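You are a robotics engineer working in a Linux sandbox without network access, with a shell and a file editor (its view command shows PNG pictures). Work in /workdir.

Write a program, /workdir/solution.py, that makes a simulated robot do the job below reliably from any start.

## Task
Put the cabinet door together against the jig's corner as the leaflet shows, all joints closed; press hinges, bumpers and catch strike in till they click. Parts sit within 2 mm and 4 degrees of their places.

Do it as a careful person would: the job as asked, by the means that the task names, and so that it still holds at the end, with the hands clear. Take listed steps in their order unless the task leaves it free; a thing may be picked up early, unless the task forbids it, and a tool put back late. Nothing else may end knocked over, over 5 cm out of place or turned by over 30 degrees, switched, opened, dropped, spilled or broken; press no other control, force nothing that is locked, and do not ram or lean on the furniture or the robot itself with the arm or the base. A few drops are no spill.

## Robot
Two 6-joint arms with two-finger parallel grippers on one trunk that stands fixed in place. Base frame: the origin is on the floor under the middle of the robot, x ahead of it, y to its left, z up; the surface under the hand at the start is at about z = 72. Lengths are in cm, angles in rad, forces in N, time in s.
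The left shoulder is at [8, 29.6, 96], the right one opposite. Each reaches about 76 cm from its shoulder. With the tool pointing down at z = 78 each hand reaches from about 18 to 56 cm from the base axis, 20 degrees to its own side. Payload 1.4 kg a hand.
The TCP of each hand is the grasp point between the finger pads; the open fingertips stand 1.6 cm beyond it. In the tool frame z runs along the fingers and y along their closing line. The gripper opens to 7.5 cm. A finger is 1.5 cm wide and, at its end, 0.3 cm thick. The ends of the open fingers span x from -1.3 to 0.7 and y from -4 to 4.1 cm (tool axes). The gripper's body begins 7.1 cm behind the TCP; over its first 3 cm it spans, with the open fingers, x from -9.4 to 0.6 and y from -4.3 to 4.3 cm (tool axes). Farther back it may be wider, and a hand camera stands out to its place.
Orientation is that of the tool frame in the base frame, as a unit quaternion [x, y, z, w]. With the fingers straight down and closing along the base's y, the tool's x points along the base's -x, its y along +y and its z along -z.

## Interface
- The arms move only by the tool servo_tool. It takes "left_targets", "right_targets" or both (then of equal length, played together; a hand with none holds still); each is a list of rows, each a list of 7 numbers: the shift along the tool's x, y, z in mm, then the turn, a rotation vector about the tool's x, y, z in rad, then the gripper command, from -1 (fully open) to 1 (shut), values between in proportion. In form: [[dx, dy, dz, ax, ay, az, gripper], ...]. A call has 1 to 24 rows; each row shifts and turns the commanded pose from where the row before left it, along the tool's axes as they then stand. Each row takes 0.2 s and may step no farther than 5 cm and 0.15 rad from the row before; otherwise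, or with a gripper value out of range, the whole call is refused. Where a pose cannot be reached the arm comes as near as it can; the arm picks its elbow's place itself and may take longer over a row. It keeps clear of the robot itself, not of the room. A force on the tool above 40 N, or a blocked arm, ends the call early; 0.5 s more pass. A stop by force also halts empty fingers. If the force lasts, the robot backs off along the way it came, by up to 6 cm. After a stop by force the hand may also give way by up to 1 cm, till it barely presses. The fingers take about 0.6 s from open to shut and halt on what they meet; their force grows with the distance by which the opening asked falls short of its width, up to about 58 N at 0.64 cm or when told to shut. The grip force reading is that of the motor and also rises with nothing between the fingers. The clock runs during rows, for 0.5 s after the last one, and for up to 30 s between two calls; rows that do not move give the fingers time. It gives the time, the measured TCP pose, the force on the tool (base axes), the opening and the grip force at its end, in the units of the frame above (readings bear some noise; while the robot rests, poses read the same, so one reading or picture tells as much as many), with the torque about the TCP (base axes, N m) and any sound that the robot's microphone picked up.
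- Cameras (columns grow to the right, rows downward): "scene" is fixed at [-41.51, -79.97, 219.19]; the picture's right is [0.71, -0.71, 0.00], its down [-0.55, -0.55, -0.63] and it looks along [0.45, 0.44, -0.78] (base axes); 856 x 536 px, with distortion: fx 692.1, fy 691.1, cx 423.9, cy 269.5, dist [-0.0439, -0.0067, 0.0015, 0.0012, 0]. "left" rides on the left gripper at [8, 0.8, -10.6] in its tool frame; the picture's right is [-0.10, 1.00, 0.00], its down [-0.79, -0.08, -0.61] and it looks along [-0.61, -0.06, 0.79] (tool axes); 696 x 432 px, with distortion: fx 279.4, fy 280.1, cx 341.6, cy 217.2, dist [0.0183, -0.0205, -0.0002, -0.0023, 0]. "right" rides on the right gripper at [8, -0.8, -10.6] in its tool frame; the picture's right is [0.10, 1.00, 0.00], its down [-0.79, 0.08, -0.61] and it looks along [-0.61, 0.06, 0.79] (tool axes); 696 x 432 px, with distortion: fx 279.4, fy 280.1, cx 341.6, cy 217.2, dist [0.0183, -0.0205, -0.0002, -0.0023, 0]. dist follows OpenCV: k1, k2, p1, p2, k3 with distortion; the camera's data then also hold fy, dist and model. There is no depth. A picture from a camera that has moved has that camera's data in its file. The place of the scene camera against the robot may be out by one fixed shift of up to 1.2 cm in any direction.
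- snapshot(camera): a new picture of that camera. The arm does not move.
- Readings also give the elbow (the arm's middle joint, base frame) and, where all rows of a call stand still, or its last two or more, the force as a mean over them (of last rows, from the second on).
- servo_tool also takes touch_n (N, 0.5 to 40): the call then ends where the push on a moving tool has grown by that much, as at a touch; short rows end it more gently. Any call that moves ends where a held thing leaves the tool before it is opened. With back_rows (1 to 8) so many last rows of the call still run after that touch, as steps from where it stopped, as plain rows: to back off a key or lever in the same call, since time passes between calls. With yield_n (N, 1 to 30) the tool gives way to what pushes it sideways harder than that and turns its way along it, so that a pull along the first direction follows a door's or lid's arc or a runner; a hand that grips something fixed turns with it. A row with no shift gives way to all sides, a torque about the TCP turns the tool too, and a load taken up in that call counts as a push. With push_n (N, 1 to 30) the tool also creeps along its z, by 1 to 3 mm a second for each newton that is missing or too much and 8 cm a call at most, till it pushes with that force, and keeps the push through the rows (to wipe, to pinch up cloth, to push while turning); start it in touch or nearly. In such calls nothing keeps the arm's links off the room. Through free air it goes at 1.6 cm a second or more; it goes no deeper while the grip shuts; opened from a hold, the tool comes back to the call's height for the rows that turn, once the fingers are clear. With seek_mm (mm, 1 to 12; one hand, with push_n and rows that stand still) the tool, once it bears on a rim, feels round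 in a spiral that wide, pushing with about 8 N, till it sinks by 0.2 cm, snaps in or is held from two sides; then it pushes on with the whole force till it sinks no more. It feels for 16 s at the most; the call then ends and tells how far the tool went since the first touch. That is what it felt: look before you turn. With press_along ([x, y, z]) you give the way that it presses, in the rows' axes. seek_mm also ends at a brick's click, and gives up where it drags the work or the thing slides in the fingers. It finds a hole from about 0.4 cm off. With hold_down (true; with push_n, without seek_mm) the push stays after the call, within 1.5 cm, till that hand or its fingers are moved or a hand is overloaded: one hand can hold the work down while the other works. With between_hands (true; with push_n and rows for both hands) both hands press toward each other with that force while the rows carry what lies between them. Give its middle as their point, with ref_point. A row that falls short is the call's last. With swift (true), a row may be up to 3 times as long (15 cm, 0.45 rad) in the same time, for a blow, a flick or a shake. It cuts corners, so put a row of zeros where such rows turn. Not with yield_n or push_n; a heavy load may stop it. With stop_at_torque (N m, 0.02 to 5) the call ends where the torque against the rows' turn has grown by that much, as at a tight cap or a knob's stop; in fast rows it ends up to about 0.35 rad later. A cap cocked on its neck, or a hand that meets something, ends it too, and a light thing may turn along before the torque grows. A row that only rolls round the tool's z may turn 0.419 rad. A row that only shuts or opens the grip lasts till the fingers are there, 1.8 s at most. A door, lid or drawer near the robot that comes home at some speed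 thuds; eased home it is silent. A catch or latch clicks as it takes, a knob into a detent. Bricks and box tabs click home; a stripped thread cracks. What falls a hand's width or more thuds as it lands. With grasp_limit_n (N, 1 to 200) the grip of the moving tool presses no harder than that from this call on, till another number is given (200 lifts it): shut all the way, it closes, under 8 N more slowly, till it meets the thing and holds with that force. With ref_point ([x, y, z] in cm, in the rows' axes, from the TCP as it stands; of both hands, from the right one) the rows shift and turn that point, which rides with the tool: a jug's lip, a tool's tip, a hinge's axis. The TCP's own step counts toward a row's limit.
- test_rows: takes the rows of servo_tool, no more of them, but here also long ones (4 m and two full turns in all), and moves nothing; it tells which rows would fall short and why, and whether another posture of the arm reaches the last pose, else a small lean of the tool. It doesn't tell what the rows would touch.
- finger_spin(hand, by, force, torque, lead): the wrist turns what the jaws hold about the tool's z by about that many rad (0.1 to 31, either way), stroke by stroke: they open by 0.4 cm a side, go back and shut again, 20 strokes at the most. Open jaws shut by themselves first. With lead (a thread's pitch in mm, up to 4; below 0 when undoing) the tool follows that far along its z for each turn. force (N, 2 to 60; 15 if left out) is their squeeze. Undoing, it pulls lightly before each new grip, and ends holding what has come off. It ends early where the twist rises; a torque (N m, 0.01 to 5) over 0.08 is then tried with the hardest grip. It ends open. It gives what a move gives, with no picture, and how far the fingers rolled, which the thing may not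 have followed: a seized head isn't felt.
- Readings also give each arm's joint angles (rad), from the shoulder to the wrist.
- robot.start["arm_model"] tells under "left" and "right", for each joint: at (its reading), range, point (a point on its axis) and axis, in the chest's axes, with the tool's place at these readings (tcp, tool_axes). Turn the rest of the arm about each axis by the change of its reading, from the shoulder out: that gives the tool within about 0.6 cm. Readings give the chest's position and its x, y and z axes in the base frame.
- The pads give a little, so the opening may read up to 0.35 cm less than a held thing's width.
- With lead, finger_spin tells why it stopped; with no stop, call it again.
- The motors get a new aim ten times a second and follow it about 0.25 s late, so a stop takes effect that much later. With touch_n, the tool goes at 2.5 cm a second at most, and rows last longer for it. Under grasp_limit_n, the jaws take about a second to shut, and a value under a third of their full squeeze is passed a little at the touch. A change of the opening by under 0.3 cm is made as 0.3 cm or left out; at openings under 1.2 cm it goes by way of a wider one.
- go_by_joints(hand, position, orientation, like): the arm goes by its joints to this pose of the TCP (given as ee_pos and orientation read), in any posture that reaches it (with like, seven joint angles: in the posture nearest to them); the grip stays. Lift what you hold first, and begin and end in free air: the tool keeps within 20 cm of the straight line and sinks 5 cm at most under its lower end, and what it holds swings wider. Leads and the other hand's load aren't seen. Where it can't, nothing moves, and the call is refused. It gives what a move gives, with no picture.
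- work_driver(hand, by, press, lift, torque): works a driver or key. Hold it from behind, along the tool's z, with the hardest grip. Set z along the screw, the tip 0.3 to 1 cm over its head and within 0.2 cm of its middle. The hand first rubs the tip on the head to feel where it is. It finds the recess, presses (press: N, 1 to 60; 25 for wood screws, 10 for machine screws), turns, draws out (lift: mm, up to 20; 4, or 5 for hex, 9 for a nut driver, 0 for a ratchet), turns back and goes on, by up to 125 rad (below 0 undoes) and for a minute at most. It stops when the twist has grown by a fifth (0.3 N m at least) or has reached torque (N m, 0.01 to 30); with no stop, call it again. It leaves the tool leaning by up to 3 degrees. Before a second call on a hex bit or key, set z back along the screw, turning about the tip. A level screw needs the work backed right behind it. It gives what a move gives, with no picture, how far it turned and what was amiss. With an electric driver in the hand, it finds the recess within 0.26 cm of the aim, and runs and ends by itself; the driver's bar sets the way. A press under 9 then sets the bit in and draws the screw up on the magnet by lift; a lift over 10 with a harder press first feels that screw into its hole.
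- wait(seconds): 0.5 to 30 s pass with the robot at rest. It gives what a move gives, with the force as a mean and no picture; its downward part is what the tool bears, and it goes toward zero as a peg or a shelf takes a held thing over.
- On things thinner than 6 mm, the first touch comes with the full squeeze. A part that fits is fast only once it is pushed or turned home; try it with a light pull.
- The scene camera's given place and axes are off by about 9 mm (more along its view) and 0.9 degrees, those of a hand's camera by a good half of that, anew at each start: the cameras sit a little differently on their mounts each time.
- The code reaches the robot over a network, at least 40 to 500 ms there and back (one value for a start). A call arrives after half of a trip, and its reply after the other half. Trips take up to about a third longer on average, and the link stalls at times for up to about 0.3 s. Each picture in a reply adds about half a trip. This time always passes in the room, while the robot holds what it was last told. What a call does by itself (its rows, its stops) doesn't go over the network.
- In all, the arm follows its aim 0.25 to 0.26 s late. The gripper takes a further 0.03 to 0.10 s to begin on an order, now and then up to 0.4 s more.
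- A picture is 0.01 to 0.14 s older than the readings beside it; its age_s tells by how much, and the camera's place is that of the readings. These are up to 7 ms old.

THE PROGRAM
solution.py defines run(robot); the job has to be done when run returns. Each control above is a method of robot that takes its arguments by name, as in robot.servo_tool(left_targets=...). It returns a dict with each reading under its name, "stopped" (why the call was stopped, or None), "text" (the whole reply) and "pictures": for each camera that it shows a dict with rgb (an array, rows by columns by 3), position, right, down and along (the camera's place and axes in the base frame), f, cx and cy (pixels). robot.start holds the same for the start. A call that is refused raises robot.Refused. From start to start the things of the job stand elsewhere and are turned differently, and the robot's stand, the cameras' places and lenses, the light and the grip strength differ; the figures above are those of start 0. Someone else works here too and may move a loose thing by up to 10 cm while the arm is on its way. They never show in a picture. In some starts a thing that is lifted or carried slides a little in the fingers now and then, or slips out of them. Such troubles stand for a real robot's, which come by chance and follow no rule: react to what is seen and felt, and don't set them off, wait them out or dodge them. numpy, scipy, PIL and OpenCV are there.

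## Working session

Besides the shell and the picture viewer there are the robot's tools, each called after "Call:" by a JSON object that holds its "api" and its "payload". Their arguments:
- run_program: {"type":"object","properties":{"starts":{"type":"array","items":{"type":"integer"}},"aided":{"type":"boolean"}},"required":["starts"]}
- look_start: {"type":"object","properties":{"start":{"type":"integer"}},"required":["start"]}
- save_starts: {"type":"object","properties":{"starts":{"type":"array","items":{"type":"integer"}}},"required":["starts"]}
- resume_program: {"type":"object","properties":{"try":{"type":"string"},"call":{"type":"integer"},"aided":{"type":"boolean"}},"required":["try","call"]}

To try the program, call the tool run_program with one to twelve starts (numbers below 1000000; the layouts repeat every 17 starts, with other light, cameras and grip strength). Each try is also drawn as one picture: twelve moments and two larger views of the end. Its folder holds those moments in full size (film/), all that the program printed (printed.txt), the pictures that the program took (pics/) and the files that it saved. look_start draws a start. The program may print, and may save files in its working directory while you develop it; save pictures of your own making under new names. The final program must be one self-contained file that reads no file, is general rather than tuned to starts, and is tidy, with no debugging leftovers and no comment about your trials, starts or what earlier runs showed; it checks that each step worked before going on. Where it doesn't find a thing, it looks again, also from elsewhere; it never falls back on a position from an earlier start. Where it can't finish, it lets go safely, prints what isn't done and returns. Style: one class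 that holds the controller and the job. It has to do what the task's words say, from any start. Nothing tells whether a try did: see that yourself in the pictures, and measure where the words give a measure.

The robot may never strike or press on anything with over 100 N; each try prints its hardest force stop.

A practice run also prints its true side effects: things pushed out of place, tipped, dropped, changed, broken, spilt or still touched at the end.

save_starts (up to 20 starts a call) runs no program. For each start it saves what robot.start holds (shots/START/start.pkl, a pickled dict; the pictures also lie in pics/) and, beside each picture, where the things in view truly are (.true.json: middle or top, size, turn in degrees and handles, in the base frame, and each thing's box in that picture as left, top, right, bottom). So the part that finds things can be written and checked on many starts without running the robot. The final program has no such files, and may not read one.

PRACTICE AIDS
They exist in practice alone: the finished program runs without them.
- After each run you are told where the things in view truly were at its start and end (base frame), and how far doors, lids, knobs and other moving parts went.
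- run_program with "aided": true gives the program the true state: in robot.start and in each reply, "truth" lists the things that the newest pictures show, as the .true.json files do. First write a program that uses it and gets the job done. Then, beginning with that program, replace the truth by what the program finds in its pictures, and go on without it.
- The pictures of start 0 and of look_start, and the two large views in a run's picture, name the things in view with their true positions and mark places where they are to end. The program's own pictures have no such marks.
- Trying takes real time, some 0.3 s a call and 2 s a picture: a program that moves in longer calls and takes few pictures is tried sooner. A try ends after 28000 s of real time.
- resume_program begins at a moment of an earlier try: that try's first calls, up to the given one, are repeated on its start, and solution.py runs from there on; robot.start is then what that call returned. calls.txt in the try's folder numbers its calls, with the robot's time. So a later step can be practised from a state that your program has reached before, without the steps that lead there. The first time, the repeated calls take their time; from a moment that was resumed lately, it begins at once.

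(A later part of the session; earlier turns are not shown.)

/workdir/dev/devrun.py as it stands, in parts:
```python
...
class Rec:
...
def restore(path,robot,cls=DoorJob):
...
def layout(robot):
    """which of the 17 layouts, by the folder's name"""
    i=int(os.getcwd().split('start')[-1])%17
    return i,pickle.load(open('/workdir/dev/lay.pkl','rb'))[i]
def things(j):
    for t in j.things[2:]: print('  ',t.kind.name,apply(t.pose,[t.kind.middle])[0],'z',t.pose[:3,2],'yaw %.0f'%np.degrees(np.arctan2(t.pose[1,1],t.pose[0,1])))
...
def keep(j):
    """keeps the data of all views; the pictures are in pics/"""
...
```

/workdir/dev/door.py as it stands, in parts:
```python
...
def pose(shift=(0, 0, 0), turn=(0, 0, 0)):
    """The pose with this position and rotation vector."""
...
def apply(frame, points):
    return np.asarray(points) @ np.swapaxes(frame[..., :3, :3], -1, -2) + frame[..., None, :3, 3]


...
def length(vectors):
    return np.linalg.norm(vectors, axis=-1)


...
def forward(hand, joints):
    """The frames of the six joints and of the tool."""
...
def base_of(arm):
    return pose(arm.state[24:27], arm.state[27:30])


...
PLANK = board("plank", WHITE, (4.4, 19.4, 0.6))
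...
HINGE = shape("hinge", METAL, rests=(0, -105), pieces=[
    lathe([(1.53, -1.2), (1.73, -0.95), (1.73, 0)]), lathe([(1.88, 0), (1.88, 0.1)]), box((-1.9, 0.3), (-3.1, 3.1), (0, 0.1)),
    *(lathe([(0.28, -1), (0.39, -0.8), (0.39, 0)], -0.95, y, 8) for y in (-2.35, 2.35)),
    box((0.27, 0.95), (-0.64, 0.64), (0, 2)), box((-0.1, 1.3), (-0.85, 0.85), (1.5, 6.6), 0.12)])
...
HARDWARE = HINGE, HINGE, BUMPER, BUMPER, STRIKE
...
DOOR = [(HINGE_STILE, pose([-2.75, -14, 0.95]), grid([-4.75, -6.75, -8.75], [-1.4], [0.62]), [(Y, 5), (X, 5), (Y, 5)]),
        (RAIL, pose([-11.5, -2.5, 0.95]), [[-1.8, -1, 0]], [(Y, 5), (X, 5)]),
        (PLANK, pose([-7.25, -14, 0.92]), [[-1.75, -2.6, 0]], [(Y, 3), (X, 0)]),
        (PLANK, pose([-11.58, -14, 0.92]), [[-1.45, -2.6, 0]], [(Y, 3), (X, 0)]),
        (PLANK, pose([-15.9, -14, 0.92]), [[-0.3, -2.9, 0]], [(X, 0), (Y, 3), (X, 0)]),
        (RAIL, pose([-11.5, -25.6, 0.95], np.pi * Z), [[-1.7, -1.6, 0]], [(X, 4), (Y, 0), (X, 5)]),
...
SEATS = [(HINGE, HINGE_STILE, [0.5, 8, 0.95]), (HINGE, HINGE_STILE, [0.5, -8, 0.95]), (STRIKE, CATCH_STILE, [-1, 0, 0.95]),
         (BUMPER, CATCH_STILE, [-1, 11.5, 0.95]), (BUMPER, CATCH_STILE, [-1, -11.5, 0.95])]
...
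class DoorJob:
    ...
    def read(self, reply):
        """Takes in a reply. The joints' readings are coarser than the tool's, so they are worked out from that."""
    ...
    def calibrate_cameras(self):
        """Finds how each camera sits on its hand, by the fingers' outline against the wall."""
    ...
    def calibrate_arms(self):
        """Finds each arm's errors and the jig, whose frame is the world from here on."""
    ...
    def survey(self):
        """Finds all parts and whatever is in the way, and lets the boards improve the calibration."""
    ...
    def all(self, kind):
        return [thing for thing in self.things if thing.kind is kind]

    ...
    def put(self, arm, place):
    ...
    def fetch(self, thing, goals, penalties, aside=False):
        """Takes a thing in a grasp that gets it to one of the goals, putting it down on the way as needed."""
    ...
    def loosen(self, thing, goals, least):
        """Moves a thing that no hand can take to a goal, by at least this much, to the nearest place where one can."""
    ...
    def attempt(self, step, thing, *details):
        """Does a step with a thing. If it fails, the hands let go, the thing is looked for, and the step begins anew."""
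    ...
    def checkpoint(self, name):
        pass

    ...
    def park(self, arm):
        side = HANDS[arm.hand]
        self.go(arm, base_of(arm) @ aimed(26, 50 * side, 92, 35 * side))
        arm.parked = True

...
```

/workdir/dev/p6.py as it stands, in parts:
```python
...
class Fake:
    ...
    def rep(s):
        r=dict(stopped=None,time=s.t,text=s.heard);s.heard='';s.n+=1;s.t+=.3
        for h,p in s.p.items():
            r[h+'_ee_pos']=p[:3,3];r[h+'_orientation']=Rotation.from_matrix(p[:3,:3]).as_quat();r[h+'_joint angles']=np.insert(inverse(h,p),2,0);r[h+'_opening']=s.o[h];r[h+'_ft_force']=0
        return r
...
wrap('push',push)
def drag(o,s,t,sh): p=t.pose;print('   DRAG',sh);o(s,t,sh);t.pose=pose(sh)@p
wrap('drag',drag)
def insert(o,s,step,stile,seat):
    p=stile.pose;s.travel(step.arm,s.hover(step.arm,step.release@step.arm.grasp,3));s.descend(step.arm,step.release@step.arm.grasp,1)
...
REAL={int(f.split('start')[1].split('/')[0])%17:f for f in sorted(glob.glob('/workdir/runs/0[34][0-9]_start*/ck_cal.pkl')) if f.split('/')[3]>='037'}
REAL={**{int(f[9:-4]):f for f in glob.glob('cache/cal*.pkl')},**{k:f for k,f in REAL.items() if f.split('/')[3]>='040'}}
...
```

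```bash
cd /workdir; cat > solution.py <<'E'
import sys; sys.path.insert(0,'/workdir/dev')
from devrun import *
def run(robot):
    j=DoorJob(Rec(robot)); keep(j); LIMIT[0]=2400
    n=int(os.getcwd().split('start')[-1])%17
    try:
        j.calibrate_cameras(); j.calibrate_arms(); j.survey(); j.checkpoint('cal')
        def radial(t):
            m=apply(t.pose,[t.kind.middle])[0]
            return min(length((m-(base_of(a)@forward(a.hand,a.joints)[0])[:3,3])[:2]) for a in j.arms)
        hw=sorted([t for t in j.things if t.kind in HARDWARE],key=radial)[::-1]
        print([(t.kind.name,round(radial(t),1)) for t in hw])
        if n==6:
            t=max(j.all(PLANK),key=lambda t:t.pose[1,3]); k,goal,offs,_=DOOR[4]
            s=j.fetch(t,pose(offs)@goal,np.zeros(1),aside=True); j.put(s.arm,s.release)
        for t in hw[:3]:
            _,stile,seat=next(r for r in SEATS if r[0] is t.kind)
            goal=next(r[1] for r in DOOR if r[0] is stile)@pose([seat])@pose(.4*Z*(t.kind is not HINGE))
            print('###',t.kind.name,round(radial(t),1),t.pose[:3,3],t.pose[:3,2])
            try:
                if radial(t)>63 or n in (2,3):
                    if radial(t)>63: j.attempt(j.put_aside,t)
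                else: j.loosen(t,goal,3.5 if t.kind is HINGE else 2)
            except RuntimeError as e: print('ERR',e)
            print('###>',t.kind.name,round(radial(t),1),t.pose[:3,3],t.pose[:3,2])
        for a in j.arms: j.park(a)
    except (Exception,Late): traceback.print_exc(file=sys.stdout)
    things(j);print('\n'*40+'END')
E
cd dev; python3 - <<'E'
import re
s=open('p6.py').read()
s=s.replace("def drag(o,s,t,sh): p=t.pose;print('   DRAG',sh);o(s,t,sh);t.pose=pose(sh)@p","def drag(o,s,t,sh): p=t.pose;print('   DRAG',sh);o(s,t,sh);t.pose=pose(sh)@p")
open('p6.py','w').write(s)
E
cat > q4.py <<'E'
import sys; sys.argv=sys.argv[:1]
exec(open('p6.py').read())
QUIET=()
for i in (3,):
    j=restore(REAL[i],None); j.robot=Fake(j);j.troubles=(RuntimeError,)
    for a in j.arms: a.command=a.reading;a.trim*=0;a.held=None;a.asked=a.opening
    j.read(j.robot.rep())
    for t in j.things:
        if t.kind in HARDWARE and t.pose[0,3]>10:
            t0=time.time(); _,stile,seat=next(r for r in SEATS if r[0] is t.kind)
            goal=next(r[1] for r in DOOR if r[0] is stile)@pose([seat])
            j.loosen(t,goal,3.5); print(time.time()-t0)
E
python3 q4.py | cut -c1-200
```

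```text
  [0]  loosen [22.372 22.401 22.433 22.482 22.487 22.495] [[-3.5, 0.0], [-2.5, -2.5], [-3.5, -3.5], [-3.2, -1.3], [-3.2, 1.3], [-2.5, 2.5]]
   DRAG [-3.5  0.   0. ]
  [0]  fingertips 1 [ 0.51 -0.63 -0.58] 32.3
  [18]  touched 0 2.1202219 [-0.024  1.297  0.949  0.075  2.24   1.927]
  [23]  dragged [-3.5  0.   0. ] [-5.07   0.073 -2.74   0.003  0.08   0.008]
2.2803328037261963
  [43]  loosen [4.898 5.003 5.096 5.3   5.711 5.736] [[-3.5, 0.0], [-3.2, -1.3], [-1.3, -3.2], [-3.2, 1.3], [-3.5, -3.5], [-2.5, -2.5]]
   DRAG [-3.5  0.   0. ]
  [43]  fingertips 1 [ 0.67  0.3  -0.68] 22.0
  [57]  touched 0 1.2737299 [ 0.063  1.354  0.709  0.195  1.302 -0.43 ]
  [63]  dragged [-3.5  0.   0. ] [-5.223 -0.09  -2.593 -0.004  0.076 -0.003]
3.794675588607788
```

Call:
{"api": "run_program", "payload": {"starts": [103,104,105,122,108,117,109]}}

```text
start 103: the program ran to its end; ended at 350 s after 177 calls; force stops 0; side effects: none; picture: runs/043_start103/film.png
truly, at the start (base frame, cm): hinge stile middle [51.3, 36.0, 72.9], turned -2.0 degrees; catch stile middle [42.4, 25.1, 72.9], turned 1.0 degrees; door rail middle [35.6, 44.1, 72.9], turned -91.0 degrees; door rail middle [57.5, 45.2, 72.9], turned -79.0 degrees; door plank middle [40.5, -17.2, 73.2], turned 0.0 degrees; door plank middle [40.5, -24.7, 73.2], turned 0.0 degrees; door plank middle [37.6, -36.1, 72.8], turned -1.0 degrees; cup hinge middle [53.7, -20.7, 75.9], turned -89.0 degrees; cup hinge middle [54.9, -33.8, 73.1], turned -153.0 degrees; press-in bumper middle [51.3, 1.4, 73.3], turned 81.0 degrees; catch strike middle [72.1, -31.2, 72.9], turned -58.0 degrees; press-in bumper middle [49.6, -44.6, 72.7], turned 82.0 degrees; leg socket middle [37.5, -53.5, 74.0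], turned -97.0 degrees; leg socket middle [46.5, -53.5, 74.0], turned -82.0 degrees; leg socket middle [37.5, -62.5, 74.0], turned -85.0 degrees; cabinet leg middle [55.2, -44.8, 75.7], turned -90.0 degrees
truly, at the end (base frame, cm): hinge stile middle [51.3, 36.0, 72.9], turned -2.0 degrees; catch stile middle [42.4, 25.1, 72.9], turned 1.0 degrees; door rail middle [35.6, 44.1, 72.9], turned -91.0 degrees; door rail middle [57.5, 45.2, 72.9], turned -79.0 degrees; door plank middle [40.5, -17.2, 73.2], turned 0.0 degrees; door plank middle [40.5, -24.7, 73.2], turned 0.0 degrees; door plank middle [37.6, -36.1, 72.8], turned -1.0 degrees; cup hinge middle [53.7, -20.7, 75.9], turned -89.0 degrees; cup hinge middle [54.7, -33.8, 73.1], turned -152.0 degrees; press-in bumper middle [51.6, 1.8, 73.3], turned -10.0 degrees; catch strike middle [37.9, -29.4, 72.9], turned 21.0 degrees; press-in bumper middle [49.6, -44.6, 72.7], turned 82.0 degrees; leg socket middle [37.5, -53.5, 74.0], turned -97.0 degrees; leg socket middle [37.5, -62.5, 74.0], turned -85.0 degrees; leg socket middle [46.5, -53.5, 74.0], turned -82.0 degrees; leg socket middle [46.5, -62.5, 74.0], turned -93.0 degrees
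.84 5.85 5.87 6.1 ] [[0.0, 2.0], [0.8, 1.8], [-1.3, 3.2], [0.0, 3.5], [1.3, 3.2], [-2.5, 2.5]]
[243]  fingertips 1 [ 0.19  0.31 -0.93] 9.8
[253]   fit bumper 1.2 0.86 [ 0.14 -0.08  0.   -0.    0.   -0.02] [ -5.35 -17.69   0.81]
[258]  touched -0.3370891171802972 1.50668 [ 0.65  1.01  1.24  0.5   1.45 -1.22]
[261]  dragged [0. 2. 0.] [ 0.1   1.26  0.19 -0.03  0.   -0.02]
[262]  dragged [0. 2. 0.] [ 0.08  1.34  0.2  -0.03 -0.   -0.01]
[264]  dragged [0. 2. 0.] [ 0.05  1.4   0.18 -0.03  0.   -0.01]
[289] again bumper 0.53 [ -5.1  -16.73   0.79]
[289] find bumper 1.25 [ -5.14 -17.21   0.8 ] [-0.28 -0.96  0.  ]
[289] find bumper 0.34 [  2.46 -23.94   0.23] [0.4  0.92 0.  ]
[289] find bumper 0.34 [  2.5  -20.64   0.2 ] [0.33 0.94 0.  ]
[289] find bumper 0.25 [  2.47 -14.22   0.12] [0.28 0.96 0.  ]
###> bumper 54.1 [ -5.14 -17.21   0.8 ] [-0.28 -0.96  0.  ]
### hinge 48.1 [ -0.57 -55.05   1.62] [-0.45  0.85 -0.28]
[289]  loosen [19.22 19.22 19.22 19.23 19.23 19.25] [[-3.5, 0.0], [-3.2, -1.3], [-3.2, 1.3], [-2.5, -2.5], [-2.5, 2.5], [-1.3, 3.2]]
[289]  fingertips 1 [ 0.26  0.   -0.97] 6.9
[306]   fit hinge 0.76 0.8 [-0.01 -0.04  0.   -0.   -0.   -0.01] [ -0.58 -55.09   1.62]
[318]  touched -0.4072457013132551 2.0288358 [-0.03  0.95  1.32  0.57  1.58 -0.13]
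[322]  dragged [-3.5  0.   0. ] [-4.5   0.22 -1.21  0.01  0.03 -0.  ]
[337] again hinge 0.0 [ -5.27 -54.87   1.69]
[337] find hinge 0.89 [ -0.8  -55.07   1.67] [-0.45  0.85 -0.28]
[337] find hinge 0.7 [ -1.38 -63.92   0.87] [-0.   -0.05  1.  ]
[337] find hinge 0.51 [  0.17 -66.05   0.6 ] [0.08 0.08 0.99]
[337] find hinge 0.28 [ -2.06 -54.17   0.65] [-0.05  0.06  1.  ]
###> hinge 47.8 [ -0.8  -55.07   1.67] [-0.45  0.85 -0.28]
   hinge stile [-5.38 16.95  0.35] z [0. 0. 1.] yaw 177
   catch stile [-14.37   6.1    0.35] z [0. 0. 1.] yaw -180
   rail [-20.88  25.11   0.35] z [0. 0. 1.] yaw 89
   rail [ 0.7  26.1   0.35] z [0. 0. 1.] yaw 102
   plank [-19.16 -55.04   0.53] z [ 0.01 -0.26  0.96] yaw 179
   plank [-16.21 -36.17   0.74] z [ 0.01 -0.01  1.  ] yaw -0
   plank [-16.26 -43.64   0.81] z [ 0.02 -0.01  1.  ] yaw -0
   block [  5.78 -44.4    0.15] z [0. 0. 1.] yaw 90
   hinge [ -2.92 -39.64   3.45] z [0.02 0.   1.  ] yaw 92
   bumper [ -7.21 -63.62   0.21] z [-0.18 -0.98  0.  ] yaw 169
   catch strike [-18.83 -48.29   0.3 ] z [0. 0. 1.] yaw 150
   bumper [ -5.17 -17.3    0.8 ] z [-0.28 -0.96  0.  ] yaw 164
   hinge [ -2.01 -52.78   0.91] z [-0.45  0.85 -0.28] yaw 27








































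END

start 104: the program ran to its end; ended at 472 s after 205 calls; force stops 0; side effects: none; picture: runs/043_start104/film.png
truly, at the start (base frame, cm): hinge stile middle [42.9, 35.7, 72.9], turned 2.0 degrees; catch stile middle [43.4, 27.8, 72.9], turned -1.0 degrees; door rail middle [35.1, 45.3, 72.9], turned -87.0 degrees; door rail middle [65.5, 42.3, 72.9], turned -124.0 degrees; door plank middle [38.8, -16.7, 73.2], turned 6.0 degrees; door plank middle [38.3, -24.7, 73.2], turned -2.0 degrees; door plank middle [41.3, -31.6, 73.2], turned 0.0 degrees; cup hinge middle [56.0, -22.8, 73.1], turned -28.0 degrees; cup hinge middle [46.8, -39.9, 73.1], turned -79.0 degrees; catch strike middle [54.2, 2.8, 73.5], turned -102.0 degrees; press-in bumper middle [49.9, -8.3, 73.3], turned -131.0 degrees; leg socket middle [37.5, -53.5, 74.0], turned -97.0 degrees; leg socket middle [46.5, -53.5, 74.0], turned -82.0 degrees; leg socket middle [37.5, -62.5, 74.0], turned -85.0 degrees; cabinet leg middle [55.2, -44.8, 75.7], turned -90.0 degrees; leg socket middle [46.5, -62.5, 74.0], turned -93.0 degrees
truly, at the end (base frame, cm): hinge stile middle [42.9, 35.7, 72.9], turned 2.0 degrees; catch stile middle [43.4, 27.8, 72.9], turned -1.0 degrees; door rail middle [35.1, 45.3, 72.9], turned -87.0 degrees; door rail middle [65.5, 42.3, 72.9], turned -124.0 degrees; door plank middle [38.8, -16.7, 73.2], turned 6.0 degrees; door plank middle [38.3, -24.7, 73.2], turned -2.0 degrees; door plank middle [41.3, -31.6, 73.2], turned 0.0 degrees; cup hinge middle [56.0, -22.8, 73.1], turned -28.0 degrees; cup hinge middle [46.8, -39.9, 73.1], turned -79.0 degrees; press-in bumper middle [37.0, -36.6, 72.7], turned 141.0 degrees; catch strike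 middle [54.2, 2.8, 73.5], turned -102.0 degrees; press-in bumper middle [49.9, -8.3, 73.3], turned -131.0 degrees; leg socket middle [37.5, -53.5, 74.0], turned -97.0 degrees; leg socket middle [37.5, -62.5, 74.0], turned -85.0 degrees; leg socket middle [46.5, -53.5, 74.0], turned -82.0 degrees; leg socket middle [46.5, -62.5, 74.0], turned -93.0 degrees
8 -0.96  0.  ]
[285] find bumper 0.16 [ 21.31 -36.26   0.14] [ 0.67 -0.74  0.  ]
[285] find bumper 0.05 [  0.82 -40.38   0.37] [0. 0. 1.]
[285] find bumper 0.01 [ -0.31 -37.74   0.03] [ 0.71 -0.71  0.  ]
[285] plan bumper r 48.5 = 15.6+6.0+1.1+25.8 stage [-19.  -55.4   0.1] 0.0 z [ 0.63  0.31 -0.71] [-0. -0. -1.] cam -0.7 0.0 w 2.0 0.9 SKEW 10
[309]   fit bumper 0.67 0.45 [ 0.   -0.06  0.    0.   -0.    0.07] [ 15.69 -39.71   0.1 ]
[328]  ground -0.06360598835661979
[330]   fit bumper 0.71 0.47 [ 0.21  0.11 -0.1  -0.    0.    0.1 ] [ 15.89 -39.6   -0.06]
[353] FAILED RuntimeError("the fingers don't get round the bumper")
[371] again bumper 0.79 [ 15.52 -39.65  -0.18]
[371] plan bumper r 51.5 = 18.5+6.0+1.1+25.8 stage [-19.  -55.4   0.1] 0.0 z [ 0.63  0.33 -0.71] [-0. -0. -1.] cam -0.7 0.0 w 2.0 0.9 SKEW 10
[399]   fit bumper 0.6 0.36 [ 0.03 -0.09  0.    0.   -0.   -0.04] [ 15.55 -39.74   0.1 ]
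[418]  ground 0.02977481104249413
[420]   fit bumper 0.69 0.4 [ 0.15  0.12 -0.12  0.    0.    0.13] [ 15.69 -39.62   0.01]
[439]  closed 2.0 [ 0.08  0.01  0.12  0.   -0.   -0.  ]
[443]   fit bumper 0.85 0.41 [-0.02  0.01 -0.07  0.   -0.    0.  ] [ 15.56 -39.54   3.55]
[443]  in hand True 2.0 [1.45 0.   0.12]
[453]   fit bumper 0.58 0.52 [ 0.01 -0.    0.   -0.   -0.    0.  ] [-18.99 -55.34   2.89]
[453]  in hand True 2.0 [1.45 0.01 0.12]
[461]  put 0.19 [-0.19  0.04  0.19  0.    0.    0.  ]
###> bumper 30.8 [-19.16 -55.4    0.1 ] [-0.5  -0.87  0.  ]
### catch strike 55.4 [ -2.52 -16.26   0.88] [0. 0. 1.]
###> catch strike 55.4 [ -2.52 -16.26   0.88] [0. 0. 1.]
### hinge 49.0 [  0.54 -39.32   1.46] [-0.44 -0.86 -0.25]
###> hinge 49.0 [  0.54 -39.32   1.46] [-0.44 -0.86 -0.25]
   hinge stile [-13.66  16.71   0.35] z [0. 0. 1.] yaw -179
   catch stile [-13.21   8.78   0.35] z [0. 0. 1.] yaw 179
   rail [-21.38  26.35   0.35] z [0. 0. 1.] yaw 93
   rail [ 8.45 23.09  0.35] z [0. 0. 1.] yaw 55
   plank [-15.42 -50.54   0.79] z [ 0.02 -0.    1.  ] yaw -180
   plank [-17.84 -35.7    0.77] z [ 0.02 -0.01  1.  ] yaw -174
   plank [-18.41 -43.59   0.8 ] z [ 0.01 -0.01  1.  ] yaw 178
   block [  5.78 -44.44   0.15] z [0. 0. 1.] yaw 89
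   hinge [ -9.81 -58.67   1.  ] z [-0.95 -0.18 -0.25] yaw 101
   hinge [ -0.65 -41.64   0.78] z [-0.44 -0.86 -0.25] yaw 153
   bumper [ -6.82 -27.33   0.69] z [0.58 0.81 0.  ] yaw -36
   catch strike [ -2.52 -16.26   0.98] z [0. 0. 1.] yaw 99
   bumper [-19.21 -55.49   0.1 ] z [-0.5  -0.87  0.  ] yaw 150








































END

start 105: the program ran to its end; ended at 795 s after 326 calls; force stops 0; side effects: none; picture: runs/043_start105/film.png
truly, at the start (base frame, cm): hinge stile middle [52.5, 35.6, 72.9], turned 2.0 degrees; catch stile middle [47.9, 26.5, 72.9], turned 3.0 degrees; door rail middle [43.9, 45.6, 72.9], turned -95.0 degrees; door rail middle [63.2, 44.6, 72.9], turned -104.0 degrees; door plank middle [52.4, -17.3, 73.2], turned -4.0 degrees; door plank middle [47.7, -24.5, 73.2], turned 1.0 degrees; door plank middle [44.1, -31.8, 73.2], turned -1.0 degrees; cup hinge middle [75.8, -37.7, 73.1], turned -41.0 degrees; cup hinge middle [50.2, -40.2, 73.1], turned -87.0 degrees; press-in bumper middle [47.6, -3.1, 73.3], turned 150.0 degrees; catch strike middle [74.0, -23.3, 72.9], turned -67.0 degrees; press-in bumper middle [59.4, -35.9, 72.7], turned 161.0 degrees; leg socket middle [42.5, -53.5, 74.0], turned -97.0 degrees; leg socket middle [51.5, -53.5, 74.0], turned -82.0 degrees; leg socket middle [42.5, -62.5, 74.0], turned -85.0 degrees; leg socket middle [51.5, -62.5, 74.0], turned -93.0 degrees
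truly, at the end (base frame, cm): hinge stile middle [52.5, 35.6, 72.9], turned 2.0 degrees; catch stile middle [47.9, 26.5, 72.9], turned 3.0 degrees; door rail middle [43.9, 45.6, 72.9], turned -95.0 degrees; door rail middle [63.2, 44.6, 72.9], turned -104.0 degrees; door plank middle [52.4, -17.3, 73.2], turned -4.0 degrees; door plank middle [47.7, -24.5, 73.2], turned 1.0 degrees; door plank middle [44.1, -31.8, 73.2], turned -1.0 degrees; cup hinge middle [75.4, -38.1, 73.1], turned -43.0 degrees; cup hinge middle [50.2, -40.2, 73.1], turned -87.0 degrees; press-in bumper middle [47.6, -3.1, 73.3], turned 150.0 degrees; catch strike middle [74.0, -23.3, 72.9], turned -67.0 degrees; press-in bumper middle [59.4, -35.9, 72.7], turned 161.0 degrees; cabinet leg middle [60.2, -44.8, 75.7], turned -90.0 degrees; cabinet leg middle [60.2, -51.2, 75.7], turned -90.0 degrees; cabinet leg middle [60.2, -57.6, 75.7], turned -90.0 degrees; leg socket middle [51.5, -53.5, 74.0], turned -82.0 degrees
[ 15.63 -54.82   1.31]
[795]  touched -0.2731088190531272 1.8371494 [-0.03  1.3   0.98  0.03  2.24  1.93]
Traceback (most recent call last):
  File "solution.py", line 22, in run
    if radial(t)>63: j.attempt(j.put_aside,t)
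                     ~~~~~~~~~^^^^^^^^^^^^^^^
  File "/workdir/dev/door.py", line 2122, in attempt
    return step(thing, *details)
  File "/workdir/dev/door.py", line 2143, in put_aside
    step = self.fetch(thing, goal, np.zeros(1), aside=True)
  File "/workdir/dev/door.py", line 1830, in fetch
    self.loosen(thing, goals, count + (3.5 if thing.kind is HINGE else 1.5))
    ~~~~~~~~~~~^^^^^^^^^^^^^^^^^^^^^^^^^^^^^^^^^^^^^^^^^^^^^^^^^^^^^^^^^^^^^
  File "/workdir/dev/door.py", line 1859, in loosen
    self.drag(thing, shifts[efforts.argmin()])
    ~~~~~~~~~^^^^^^^^^^^^^^^^^^^^^^^^^^^^^^^^^
  File "/workdir/dev/door.py", line 2024, in drag
    self.move((arm, pose(-0.4 * Z) @ start), force=-push * Z)
    ~~~~~~~~~^^^^^^^^^^^^^^^^^^^^^^^^^^^^^^^^^^^^^^^^^^^^^^^^
  File "/workdir/dev/door.py", line 1311, in move
    return self.play(*((arm, reachable_steps(arm.command, path)) for arm, path in moves), **options)
           ~~~~~~~~~^^^^^^^^^^^^^^^^^^^^^^^^^^^^^^^^^^^^^^^^^^^^^^^^^^^^^^^^^^^^^^^^^^^^^^^^^^^^^^^^
  File "/workdir/dev/door.py", line 1260, in play
    self.read(self.robot.servo_tool(**{key: part[first:first + 24] for key, part in rows.items()}, **options))
              ~~~~~~~~~~~~~~~~~~~~~^^^^^^^^^^^^^^^^^^^^^^^^^^^^^^^^^^^^^^^^^^^^^^^^^^^^^^^^^^^^^^^^^^^^^^^^^^
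  File "/workdir/dev/devrun.py", line 17, in g
    if time.time()-T0>LIMIT[0]: LIMIT[0]=1e9; raise Late
                                              ^^^^^^^^^^
devrun.Late
   hinge stile [-9.13 16.55  0.35] z [0. 0. 1.] yaw -178
   catch stile [-13.72   7.47   0.35] z [0. 0. 1.] yaw -177
   rail [-17.64  26.55   0.35] z [0. 0. 1.] yaw 84
   rail [ 1.39 25.43  0.35] z [0. 0. 1.] yaw 75
   plank [-17.7  -50.7    0.85] z [ 0.02 -0.01  1.  ] yaw -1
   plank [-14.12 -43.45   0.78] z [ 0.02 -0.01  1.  ] yaw -179
   plank [ -9.43 -36.24   0.63] z [ 0.1  -0.02  1.  ] yaw -4
   block [  5.67 -44.38   0.15] z [0. 0. 1.] yaw 89
   hinge [-11.41 -59.05   0.82] z [-0.96 -0.07 -0.26] yaw 94
   bumper [-13.95 -22.13   0.74] z [ 0.86 -0.51  0.  ] yaw -121
   bumper [ -2.12 -54.73  -0.04] z [ 0.95 -0.33  0.  ] yaw -109
   catch strike [ 12.58 -42.04   0.24] z [0. 0. 1.] yaw 90
   hinge [ 13.82 -56.71   0.67] z [-0.67 -0.7  -0.23] yaw 136








































END

start 122: the program ran to its end; ended at 777 s after 340 calls; force stops 0; side effects: none; picture: runs/043_start122/film.png
truly, at the start (base frame, cm): hinge stile middle [52.5, 35.6, 72.9], turned 2.0 degrees; catch stile middle [47.9, 26.5, 72.9], turned 3.0 degrees; door rail middle [43.9, 45.7, 72.9], turned -95.0 degrees; door rail middle [63.2, 44.6, 72.9], turned -104.0 degrees; door plank middle [52.4, -17.3, 73.2], turned -4.0 degrees; door plank middle [47.7, -24.5, 73.2], turned 1.0 degrees; door plank middle [44.1, -31.8, 73.2], turned -1.0 degrees; cup hinge middle [75.8, -37.7, 73.1], turned -41.0 degrees; cup hinge middle [50.2, -40.2, 73.1], turned -87.0 degrees; press-in bumper middle [47.6, -3.1, 73.3], turned 150.0 degrees; catch strike middle [74.0, -23.3, 72.9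], turned -67.0 degrees; press-in bumper middle [59.5, -35.8, 72.7], turned 161.0 degrees; leg socket middle [42.5, -53.5, 74.0], turned -97.0 degrees; leg socket middle [51.5, -53.5, 74.0], turned -82.0 degrees; leg socket middle [42.5, -62.5, 74.0], turned -85.0 degrees; leg socket middle [51.5, -62.5, 74.0], turned -93.0 degrees
truly, at the end (base frame, cm): hinge stile middle [52.5, 35.6, 72.9], turned 2.0 degrees; catch stile middle [47.9, 26.5, 72.9], turned 3.0 degrees; door rail middle [43.9, 45.7, 72.9], turned -95.0 degrees; door rail middle [63.2, 44.6, 72.9], turned -104.0 degrees; door plank middle [52.4, -17.3, 73.2], turned -4.0 degrees; door plank middle [47.7, -24.5, 73.2], turned 1.0 degrees; door plank middle [44.1, -31.8, 73.2], turned -1.0 degrees; cup hinge middle [73.1, -37.4, 73.1], turned -51.0 degrees; cup hinge middle [50.2, -40.2, 73.1], turned -87.0 degrees; press-in bumper middle [47.6, -3.1, 73.3], turned 150.0 degrees; catch strike middle [74.0, -23.3, 72.9], turned -67.0 degrees; press-in bumper middle [59.5, -35.8, 72.7], turned 161.0 degrees; cabinet leg middle [60.2, -44.8, 75.7], turned -90.0 degrees; cabinet leg middle [60.2, -51.2, 75.7], turned -90.0 degrees; leg socket middle [51.5, -53.5, 74.0], turned -82.0 degrees; cabinet leg middle [60.2, -57.6, 75.7], turned -90.0 degrees
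0.3 w 1.7 3.1 SKEW -40
[777]  loosen [25.2  25.37 25.46 25.73 26.82 26.9 ] [[-3.6, -8.8], [-8.8, -3.6], [-6.7, -6.7], [-11.0, 0.0], [-4.2, -10.2], [-13.0, 0.0]]
[777]  fingertips 1 [ 0.61 -0.51 -0.6 ] 40.9
Traceback (most recent call last):
  File "solution.py", line 22, in run
    if radial(t)>63: j.attempt(j.put_aside,t)
                     ~~~~~~~~~^^^^^^^^^^^^^^^
  File "/workdir/dev/door.py", line 2122, in attempt
    return step(thing, *details)
  File "/workdir/dev/door.py", line 2143, in put_aside
    step = self.fetch(thing, goal, np.zeros(1), aside=True)
  File "/workdir/dev/door.py", line 1830, in fetch
    self.loosen(thing, goals, count + (3.5 if thing.kind is HINGE else 1.5))
    ~~~~~~~~~~~^^^^^^^^^^^^^^^^^^^^^^^^^^^^^^^^^^^^^^^^^^^^^^^^^^^^^^^^^^^^^
  File "/workdir/dev/door.py", line 1859, in loosen
    self.drag(thing, shifts[efforts.argmin()])
    ~~~~~~~~~^^^^^^^^^^^^^^^^^^^^^^^^^^^^^^^^^
  File "/workdir/dev/door.py", line 2018, in drag
    self.set_fingers(0, arm)
    ~~~~~~~~~~~~~~~~^^^^^^^^
  File "/workdir/dev/door.py", line 1326, in set_fingers
    self.play(*((arm, np.array([arm.command] * 3)) for arm in arms), **options)
    ~~~~~~~~~^^^^^^^^^^^^^^^^^^^^^^^^^^^^^^^^^^^^^^^^^^^^^^^^^^^^^^^^^^^^^^^^^^
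  File "/workdir/dev/door.py", line 1260, in play
    self.read(self.robot.servo_tool(**{key: part[first:first + 24] for key, part in rows.items()}, **options))
              ~~~~~~~~~~~~~~~~~~~~~^^^^^^^^^^^^^^^^^^^^^^^^^^^^^^^^^^^^^^^^^^^^^^^^^^^^^^^^^^^^^^^^^^^^^^^^^^
  File "/workdir/dev/devrun.py", line 17, in g
    if time.time()-T0>LIMIT[0]: LIMIT[0]=1e9; raise Late
                                              ^^^^^^^^^^
devrun.Late
   hinge stile [-9.2  16.55  0.35] z [0. 0. 1.] yaw -178
   catch stile [-13.8    7.45   0.35] z [0. 0. 1.] yaw -177
   rail [-17.74  26.47   0.35] z [0. 0. 1.] yaw 84
   rail [ 1.25 25.44  0.35] z [0. 0. 1.] yaw 75
   plank [-17.68 -50.76   0.86] z [ 0.02 -0.01  1.  ] yaw -2
   plank [-14.09 -43.49   0.77] z [ 0.02 -0.01  1.  ] yaw -179
   plank [ -9.41 -36.28   0.59] z [ 0.1  -0.02  1.  ] yaw 176
   block [  5.64 -44.41   0.15] z [0. 0. 1.] yaw 89
   hinge [-11.47 -59.04   0.98] z [-0.97 -0.06 -0.24] yaw 93
   bumper [-14.03 -22.17   0.8 ] z [ 0.88 -0.48  0.  ] yaw -119
   bumper [ -2.24 -54.76  -0.06] z [ 0.96 -0.29  0.  ] yaw -107
   catch strike [ 12.41 -42.16   0.37] z [0. 0. 1.] yaw 92
   hinge [ 11.66 -56.14   0.84] z [-0.76 -0.6  -0.24] yaw 130








































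END

start 108: the program ran to its end; ended at 409 s after 182 calls; force stops 0; side effects: none; picture: runs/043_start108/film.png
truly, at the start (base frame, cm): hinge stile middle [31.1, 29.3, 72.9], turned -179.0 degrees; catch stile middle [32.2, 19.9, 72.9], turned 3.0 degrees; door rail middle [31.8, 37.9, 72.9], turned -85.0 degrees; door rail middle [53.0, 33.6, 72.9], turned -26.0 degrees; door plank middle [31.7, -22.1, 73.2], turned 7.0 degrees; door plank middle [30.0, -30.8, 73.2], turned -1.0 degrees; door plank middle [31.8, -39.5, 73.2], turned 9.0 degrees; cup hinge middle [60.3, -46.0, 73.1], turned 62.0 degrees; cup hinge middle [53.6, -43.4, 73.1], turned 157.0 degrees; press-in bumper middle [46.5, -37.9, 72.7], turned -100.0 degrees; catch strike middle [28.3, -2.2, 73.5], turned -2.0 degrees; press-in bumper middle [58.5, -22.0, 72.7], turned -6.0 degrees; door leaflet middle [58.4, 2.5, 85.3], turned -90.0 degrees; cabinet leg middle [45.2, -49.8, 75.7], turned -90.0 degrees
truly, at the end (base frame, cm): hinge stile middle [31.1, 29.3, 72.9], turned -179.0 degrees; catch stile middle [32.2, 19.9, 72.9], turned 3.0 degrees; door rail middle [53.0, 33.6, 72.9], turned -26.0 degrees; door plank middle [30.1, -9.4, 72.9], turned -30.0 degrees; door plank middle [30.0, -30.8, 73.2], turned -1.0 degrees; door plank middle [31.8, -39.5, 73.2], turned 9.0 degrees; cup hinge middle [60.6, -43.1, 73.1], turned 62.0 degrees; cup hinge middle [50.8, -41.7, 73.1], turned 131.0 degrees; press-in bumper middle [46.5, -37.9, 72.7], turned -100.0 degrees; catch strike middle [28.3, -2.2, 73.5], turned -2.0 degrees; press-in bumper middle [58.4, -24.5, 72.7], turned -95.0 degrees; leg socket middle [27.5, -58.5, 74.0], turned -97.0 degrees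; leg socket middle [36.5, -58.5, 74.0], turned -82.0 degrees; cabinet leg middle [45.2, -49.8, 75.7], turned -90.0 degrees; cabinet leg middle [45.2, -56.2, 75.7], turned -90.0 degrees; leg socket middle [27.5, -67.5, 74.0], turned -85.0 degrees
.08  3.34  0.05 -0.01  0.   -0.  ]
[310] again hinge 0.97 [ 11.61 -55.82   1.46]
###> hinge 55.0 [ 11.61 -55.82   1.46] [ 0.85 -0.46 -0.27]
### bumper 51.8 [ 11.89 -36.03   0.06] [-1.    0.06  0.  ]
[310]  loosen [7.96 8.33 8.34 9.06 9.09 9.16] [[-0.0, -3.5], [1.3, -3.2], [-1.3, -3.2], [-0.0, -2.0], [-2.5, -2.5], [2.1, -5.1]]
[310]  fingertips 1 [ 0.43  0.5  -0.75] 18.6
[320]   fit bumper 0.81 0.65 [-0.1  -0.01  0.   -0.   -0.    0.08] [ 11.78 -36.04   0.06]
[327]  touched -0.7499544173631545 0.756799 [-0.01  0.98  1.48  0.1   1.05  0.09]
[332]  dragged [-0.  -3.5  0. ] [-0.22 -2.45  0.01  0.04  0.01  0.01]
[334]  dragged [-0.  -3.5  0. ] [-0.21 -2.46  0.    0.04  0.01  0.01]
[336]  dragged [-0.  -3.5  0. ] [-0.18 -2.65  0.06  0.04  0.01  0.01]
[354] again bumper 1.07 [ 11.89 -38.48  -0.03]
###> bumper 51.5 [ 11.89 -38.48  -0.03] [-1.    0.06  0.  ]
### hinge 48.4 [  5.96 -59.73   1.46] [ 0.37  0.88 -0.29]
[354]  loosen [19.59 19.59 19.66 19.7  19.71 19.83] [[-3.5, 0.0], [-3.2, 1.3], [-3.2, -1.3], [-2.5, -2.5], [0.0, 3.5], [-1.3, -3.2]]
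[354]  fingertips 1 [ 0.07 -0.25 -0.97] 4.9
[363]   fit hinge 0.91 0.62 [ 0.09 -0.21  0.   -0.    0.   -0.03] [  6.04 -59.94   1.46]
[373]  touched -0.5374537794994696 3.3722246 [-0.33  1.01  1.13  0.79  1.81  1.04]
[378]  dragged [-3.5  0.   0. ] [-4.54  0.25 -1.22  0.01  0.04 -0.  ]
[396] again hinge 0.08 [  1.39 -59.63   1.5 ]
[396] find hinge 0.95 [  2.17 -57.38   1.42] [ 0.73  0.62 -0.29]
[396] find hinge 0.93 [  2.22 -57.38   1.39] [ 0.72  0.63 -0.29]
[396] find hinge 0.43 [ -0.87 -65.56   0.84] [-0.05  0.05  1.  ]
[396] find hinge 0.34 [  3.57 -57.41   1.4 ] [ 0.62  0.75 -0.23]
###> hinge 45.3 [  2.17 -57.38   1.42] [ 0.73  0.62 -0.29]
   hinge stile [-15.58  15.24   0.35] z [0. 0. 1.] yaw 1
   catch stile [-14.6    5.87   0.35] z [0. 0. 1.] yaw -178
   rail [-14.86  23.85   0.35] z [0. 0. 1.] yaw 94
   rail [ 6.14 19.59  0.35] z [0. 0. 1.] yaw 154
   plank [-16.72 -23.27   0.3 ] z [0. 0. 1.] yaw 150
   plank [-16.75 -44.72   0.66] z [ 0.01 -0.01  1.  ] yaw -1
   plank [-14.92 -53.44   0.67] z [ 0.01 -0.01  1.  ] yaw -171
   block [  5.86 -44.45   0.15] z [0. 0. 1.] yaw 90
   hinge [ 13.9  -57.04   0.73] z [ 0.85 -0.46 -0.27] yaw -119
   bumper [ -0.19 -51.92   0.06] z [0.2  0.98 0.  ] yaw -11
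   bumper [ 11.79 -38.47  -0.03] z [-1.    0.06  0.  ] yaw 87
   catch strike [-18.56 -16.3    1.13] z [0. 0. 1.] yaw 96
   hinge [  4.13 -55.7    0.64] z [ 0.73  0.62 -0.29] yaw -49








































END

start 117: the program ran to its end; ended at 395 s after 177 calls; force stops 0; side effects: none; picture: runs/043_start117/film.png
truly, at the start (base frame, cm): hinge stile middle [39.9, 51.1, 72.9], turned 0.0 degrees; catch stile middle [38.1, 40.7, 72.9], turned 6.0 degrees; door rail middle [30.0, 59.5, 72.9], turned -98.0 degrees; door rail middle [50.9, 60.8, 72.9], turned 77.0 degrees; door plank middle [36.5, -3.4, 73.2], turned 0.0 degrees; door plank middle [36.5, -10.5, 73.2], turned -1.0 degrees; door plank middle [34.7, -17.5, 73.2], turned 2.0 degrees; cup hinge middle [66.4, -18.9, 73.1], turned -69.0 degrees; cup hinge middle [36.2, -27.6, 73.1], turned -151.0 degrees; press-in bumper middle [54.0, -1.9, 72.7], turned -46.0 degrees; catch strike middle [49.7, -7.3, 72.9], turned 100.0 degrees; press-in bumper middle [34.4, 17.0, 73.3], turned -112.0 degrees; door leaflet middle [64.0, 23.7, 85.3], turned -90.0 degrees; cabinet leg middle [50.2, -29.8, 75.7], turned -90.0 degrees
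truly, at the end (base frame, cm): hinge stile middle [39.9, 51.1, 72.9], turned 0.0 degrees; catch stile middle [38.1, 40.7, 72.9], turned 6.0 degrees; door rail middle [30.0, 59.5, 72.9], turned -98.0 degrees; door rail middle [50.9, 60.8, 72.9], turned 77.0 degrees; door plank middle [36.5, -3.4, 73.2], turned 0.0 degrees; door plank middle [36.5, -10.5, 73.2], turned -1.0 degrees; door plank middle [34.7, -17.5, 73.2], turned 2.0 degrees; cup hinge middle [66.0, -18.7, 73.1], turned -70.0 degrees; cup hinge middle [36.2, -27.6, 73.1], turned -151.0 degrees; press-in bumper middle [51.9, -0.9, 72.7], turned -180.0 degrees; catch strike middle [48.7, -5.2, 72.9], turned 5.0 degrees; press-in bumper middle [34.4, 17.0, 73.3], turned -112.0 degrees; leg socket middle [32.5, -47.5, 74.0], turned -85.0 degrees; leg socket middle [32.5, -38.5, 74.0], turned -97.0 degrees; leg socket middle [41.5, -47.5, 74.0], turned -93.0 degrees; leg socket middle [41.5, -38.5, 74.0], turned -82.0 degrees
0.27 10.27 10.27 10.27 10.27 10.28] [[-1.8, 0.8], [-1.4, 1.4], [-2.0, 0.0], [-0.8, 1.8], [-1.8, -0.8], [-1.4, -1.4]]
[265]  fingertips 1 [ 0.26  0.25 -0.93] 9.5
[279]   fit bumper 0.88 0.68 [ 0.03  0.17  0.    0.    0.   -0.06] [  2.4  -35.78   0.06]
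[289]  touched -0.7658172100998817 0.75416195 [ 0.57  1.12  1.09  0.52  1.48 -0.98]
[292]  dragged [-1.85  0.77  0.  ] [-1.76  0.49 -0.58 -0.01 -0.02 -0.01]
[321] again bumper 0.34 [  0.68 -35.12   0.08]
[321] find bumper 0.88 [  0.1  -34.93   0.08] [-0.02  1.    0.  ]
[321] find bumper 0.22 [  3.63 -22.94   0.59] [0. 0. 1.]
[321] find bumper 0.22 [  2.93 -23.86   3.  ] [ 0.35 -0.94  0.  ]
[321] find bumper 0.07 [ -8.94 -41.83   0.1 ] [0.99 0.15 0.  ]
###> bumper 53.5 [  0.1  -34.93   0.08] [-0.02  1.    0.  ]
### catch strike 48.4 [ -2.03 -41.21   0.37] [0. 0. 1.]
[321]  loosen [3.76 3.76 3.76 3.77 3.77 3.78] [[-1.4, 1.4], [-1.8, 0.8], [-0.8, 1.8], [0.0, 2.0], [0.8, 1.8], [1.4, 1.4]]
[321]  fingertips 1 [ 0.22  0.13 -0.97] 7.4
[354]   fit catch strike 0.98 0.87 [0.1  0.01 0.   0.   0.   0.  ] [ -1.93 -41.2    0.37]
[363]  touched -0.9314359560933498 1.3674804 [ 0.46  1.    1.26  0.56  1.54 -0.09]
[367]  dragged [-1.41  1.41  0.  ] [-1.19  0.91 -0.87 -0.02 -0.01 -0.01]
[369]  dragged [-1.41  1.41  0.  ] [-1.89  1.28 -0.84 -0.    0.02  0.  ]
[385] again catch strike 0.12 [ -3.76 -39.85   0.27]
[385] find catch strike 0.72 [ -2.93 -39.26   0.45] [-0.37  0.93  0.  ]
[385] find catch strike 0.21 [-10.16 -46.59   1.85] [0. 1. 0.]
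[385] find catch strike 0.2 [-13.07 -53.33   1.84] [0. 0. 1.]
[385] find catch strike 0.18 [-11.01 -51.99   1.81] [0. 0. 1.]
###> catch strike 48.6 [ -2.93 -39.26   0.45] [-0.37  0.93  0.  ]
   hinge stile [-11.87  17.02   0.35] z [0. 0. 1.] yaw 179
   catch stile [-13.57   6.73   0.35] z [0. 0. 1.] yaw -174
   rail [-21.64  25.41   0.35] z [0. 0. 1.] yaw 81
   plank [-16.97 -51.37   0.83] z [ 0.02 -0.02  1.  ] yaw -178
   plank [-15.24 -44.46   0.74] z [ 0.01 -0.02  1.  ] yaw -0
   plank [-15.15 -37.26   0.72] z [ 0.01 -0.01  1.  ] yaw -0
   block [  5.89 -44.4    0.15] z [0. 0. 1.] yaw 89
   rail [-0.85 26.79  0.35] z [0. 0. 1.] yaw -103
   hinge [-15.63 -61.48   1.1 ] z [-0.49  0.83 -0.29] yaw 29
   bumper [-17.38 -17.03   0.85] z [0.34 0.94 0.  ] yaw -20
   hinge [ 14.37 -52.61   0.52] z [-0.9  -0.34 -0.26] yaw 111
   bumper [  0.1  -34.83   0.08] z [-0.02  1.    0.  ] yaw 1
   catch strike [ -2.96 -39.16   0.45] z [-0.37  0.93  0.  ] yaw 22








































END

start 109: the program ran to its end; ended at 306 s after 155 calls; force stops 0; side effects: none; picture: runs/043_start109/film.png
truly, at the start (base frame, cm): hinge stile middle [40.6, 30.8, 72.9], turned -1.0 degrees; catch stile middle [37.5, 21.2, 72.9], turned -179.0 degrees; door rail middle [30.2, 39.6, 72.9], turned -101.0 degrees; door rail middle [54.0, 41.6, 72.9], turned -90.0 degrees; door plank middle [34.0, -21.6, 73.2], turned 4.0 degrees; door plank middle [35.8, -28.9, 73.2], turned 4.0 degrees; door plank middle [33.3, -36.6, 73.2], turned -4.0 degrees; cup hinge middle [52.1, -35.3, 73.1], turned 18.0 degrees; cup hinge middle [59.2, -45.1, 73.1], turned 178.0 degrees; press-in bumper middle [38.7, -44.2, 72.7], turned -24.0 degrees; catch strike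 middle [51.4, -28.1, 72.9], turned -115.0 degrees; press-in bumper middle [65.3, -31.5, 72.7], turned -179.0 degrees; leg socket middle [32.5, -58.5, 74.0], turned -97.0 degrees; leg socket middle [41.5, -58.5, 74.0], turned -82.0 degrees; leg socket middle [32.5, -67.5, 74.0], turned -85.0 degrees; leg socket middle [41.5, -67.5, 74.0], turned -93.0 degrees
truly, at the end (base frame, cm): hinge stile middle [40.6, 30.8, 72.9], turned -1.0 degrees; catch stile middle [37.5, 21.2, 72.9], turned -179.0 degrees; door rail middle [30.2, 39.6, 72.9], turned -101.0 degrees; door plank middle [34.0, -21.6, 73.2], turned 4.0 degrees; door plank middle [35.8, -28.9, 73.2], turned 4.0 degrees; door plank middle [33.3, -36.6, 73.2], turned -4.0 degrees; cup hinge middle [49.2, -33.2, 73.1], turned 27.0 degrees; cup hinge middle [56.6, -45.1, 73.1], turned 174.0 degrees; press-in bumper middle [38.7, -44.2, 72.7], turned -24.0 degrees; catch strike middle [51.4, -28.1, 72.9], turned -115.0 degrees; press-in bumper middle [63.6, -33.7, 72.7], turned -117.0 degrees; leg socket middle [32.5, -58.5, 74.0], turned -97.0 degrees; leg socket middle [41.5, -58.5, 74.0], turned -82.0 degrees; leg socket middle [32.5, -67.5, 74.0], turned -85.0 degrees; leg socket middle [41.5, -67.5, 74.0], turned -93.0 degrees; cabinet leg middle [50.2, -49.8, 75.7], turned -90.0 degrees
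97  0.  ]
[220] find bumper 0.01 [  1.31 -45.1    0.47] [ 0.  0. -1.]
###> bumper 58.2 [ 11.72 -47.52   0.03] [ 0.91 -0.42  0.  ]
### hinge 55.9 [  7.43 -61.49   1.44] [ 0.06  0.95 -0.31]
[220]  loosen [19.92 19.93 20.22 20.66 20.66 20.67] [[-3.5, 0.0], [-3.2, 1.3], [-3.2, -1.3], [-2.5, 2.5], [-5.0, 0.0], [-4.6, 1.9]]
[220]  fingertips 1 [ 0.25 -0.43 -0.87] 11.7
[228]   fit hinge 0.66 0.59 [ 0.06 -0.26  0.    0.    0.    0.01] [  7.49 -61.74   1.44]
[232]  touched -0.3145779598231364 3.3691547 [-0.25  1.18  0.86  0.74  1.94  0.67]
[238]  dragged [-3.5  0.   0. ] [-2.68  0.06  0.08 -0.   -0.04  0.  ]
[239]  dragged [-3.5  0.   0. ] [-2.93 -0.08  0.08 -0.   -0.03  0.  ]
[240]  dragged [-3.5  0.   0. ] [-2.94 -0.15  0.07 -0.01 -0.02  0.  ]
[262] again hinge 0.8 [  4.68 -61.77   1.51]
###> hinge 53.4 [  4.68 -61.77   1.51] [ 0.1   0.96 -0.26]
### hinge 46.9 [ -0.44 -46.69   1.45] [ 0.3  -0.91 -0.28]
[262]  loosen [19.54 19.61 19.61 19.61 19.61 19.62] [[-3.2, 1.3], [-2.5, -2.5], [-3.2, -1.3], [-3.5, 0.0], [-1.3, -3.2], [-0.0, -3.5]]
[262]  fingertips 1 [ 0.13  0.22 -0.97] 3.6
[268]   fit hinge 0.89 0.71 [ 0.03 -0.05  0.   -0.   -0.   -0.01] [ -0.41 -46.74   1.45]
[275]  touched -0.5047461063275991 3.3573413 [-0.06  0.91  1.34  0.79  1.34 -1.16]
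[279]  dragged [-3.23  1.34  0.  ] [-3.31  1.22 -0.75 -0.    0.01  0.  ]
[292] again hinge 0.23 [ -3.83 -45.55   1.32]
[292] find hinge 1.01 [ -3.59 -44.74   1.52] [ 0.43 -0.86 -0.28]
[292] find hinge 0.92 [ -3.65 -44.63   1.1 ] [ 0.44 -0.87 -0.22]
[292] find hinge 0.64 [ -3.54 -45.46   1.08] [ 0.48 -0.82 -0.33]
[292] find hinge 0.49 [ -3.3  -45.09   0.48] [-0.08 -0.05  1.  ]
###> hinge 43.9 [ -3.59 -44.74   1.52] [ 0.43 -0.86 -0.28]
   hinge stile [-11.1   16.85   0.35] z [0. 0. 1.] yaw 179
   catch stile [-14.26   7.22   0.35] z [0. 0. 1.] yaw 0
   rail [-21.42  25.61   0.35] z [0. 0. 1.] yaw 78
   rail [ 2.24 27.61  0.35] z [0. 0. 1.] yaw 90
   plank [-18.45 -50.51   0.8 ] z [ 0.01 -0.01  1.  ] yaw 176
   plank [-17.72 -35.53   0.73] z [ 0.01 -0.01  1.  ] yaw 4
   plank [-15.89 -42.85   0.71] z [ 0.01 -0.02  1.  ] yaw 3
   block [  5.85 -44.46   0.15] z [0. 0. 1.] yaw 90
   hinge [  4.96 -59.18   0.79] z [ 0.1   0.96 -0.26] yaw -6
   bumper [-13.04 -58.1    0.26] z [-0.9   0.45  0.  ] yaw 64
   catch strike [ -0.26 -42.01   0.43] z [0. 0. 1.] yaw 96
   bumper [ 11.81 -47.56   0.03] z [ 0.91 -0.42  0.  ] yaw -115
   hinge [ -2.43 -47.06   0.75] z [ 0.43 -0.86 -0.28] yaw -153








































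END
```

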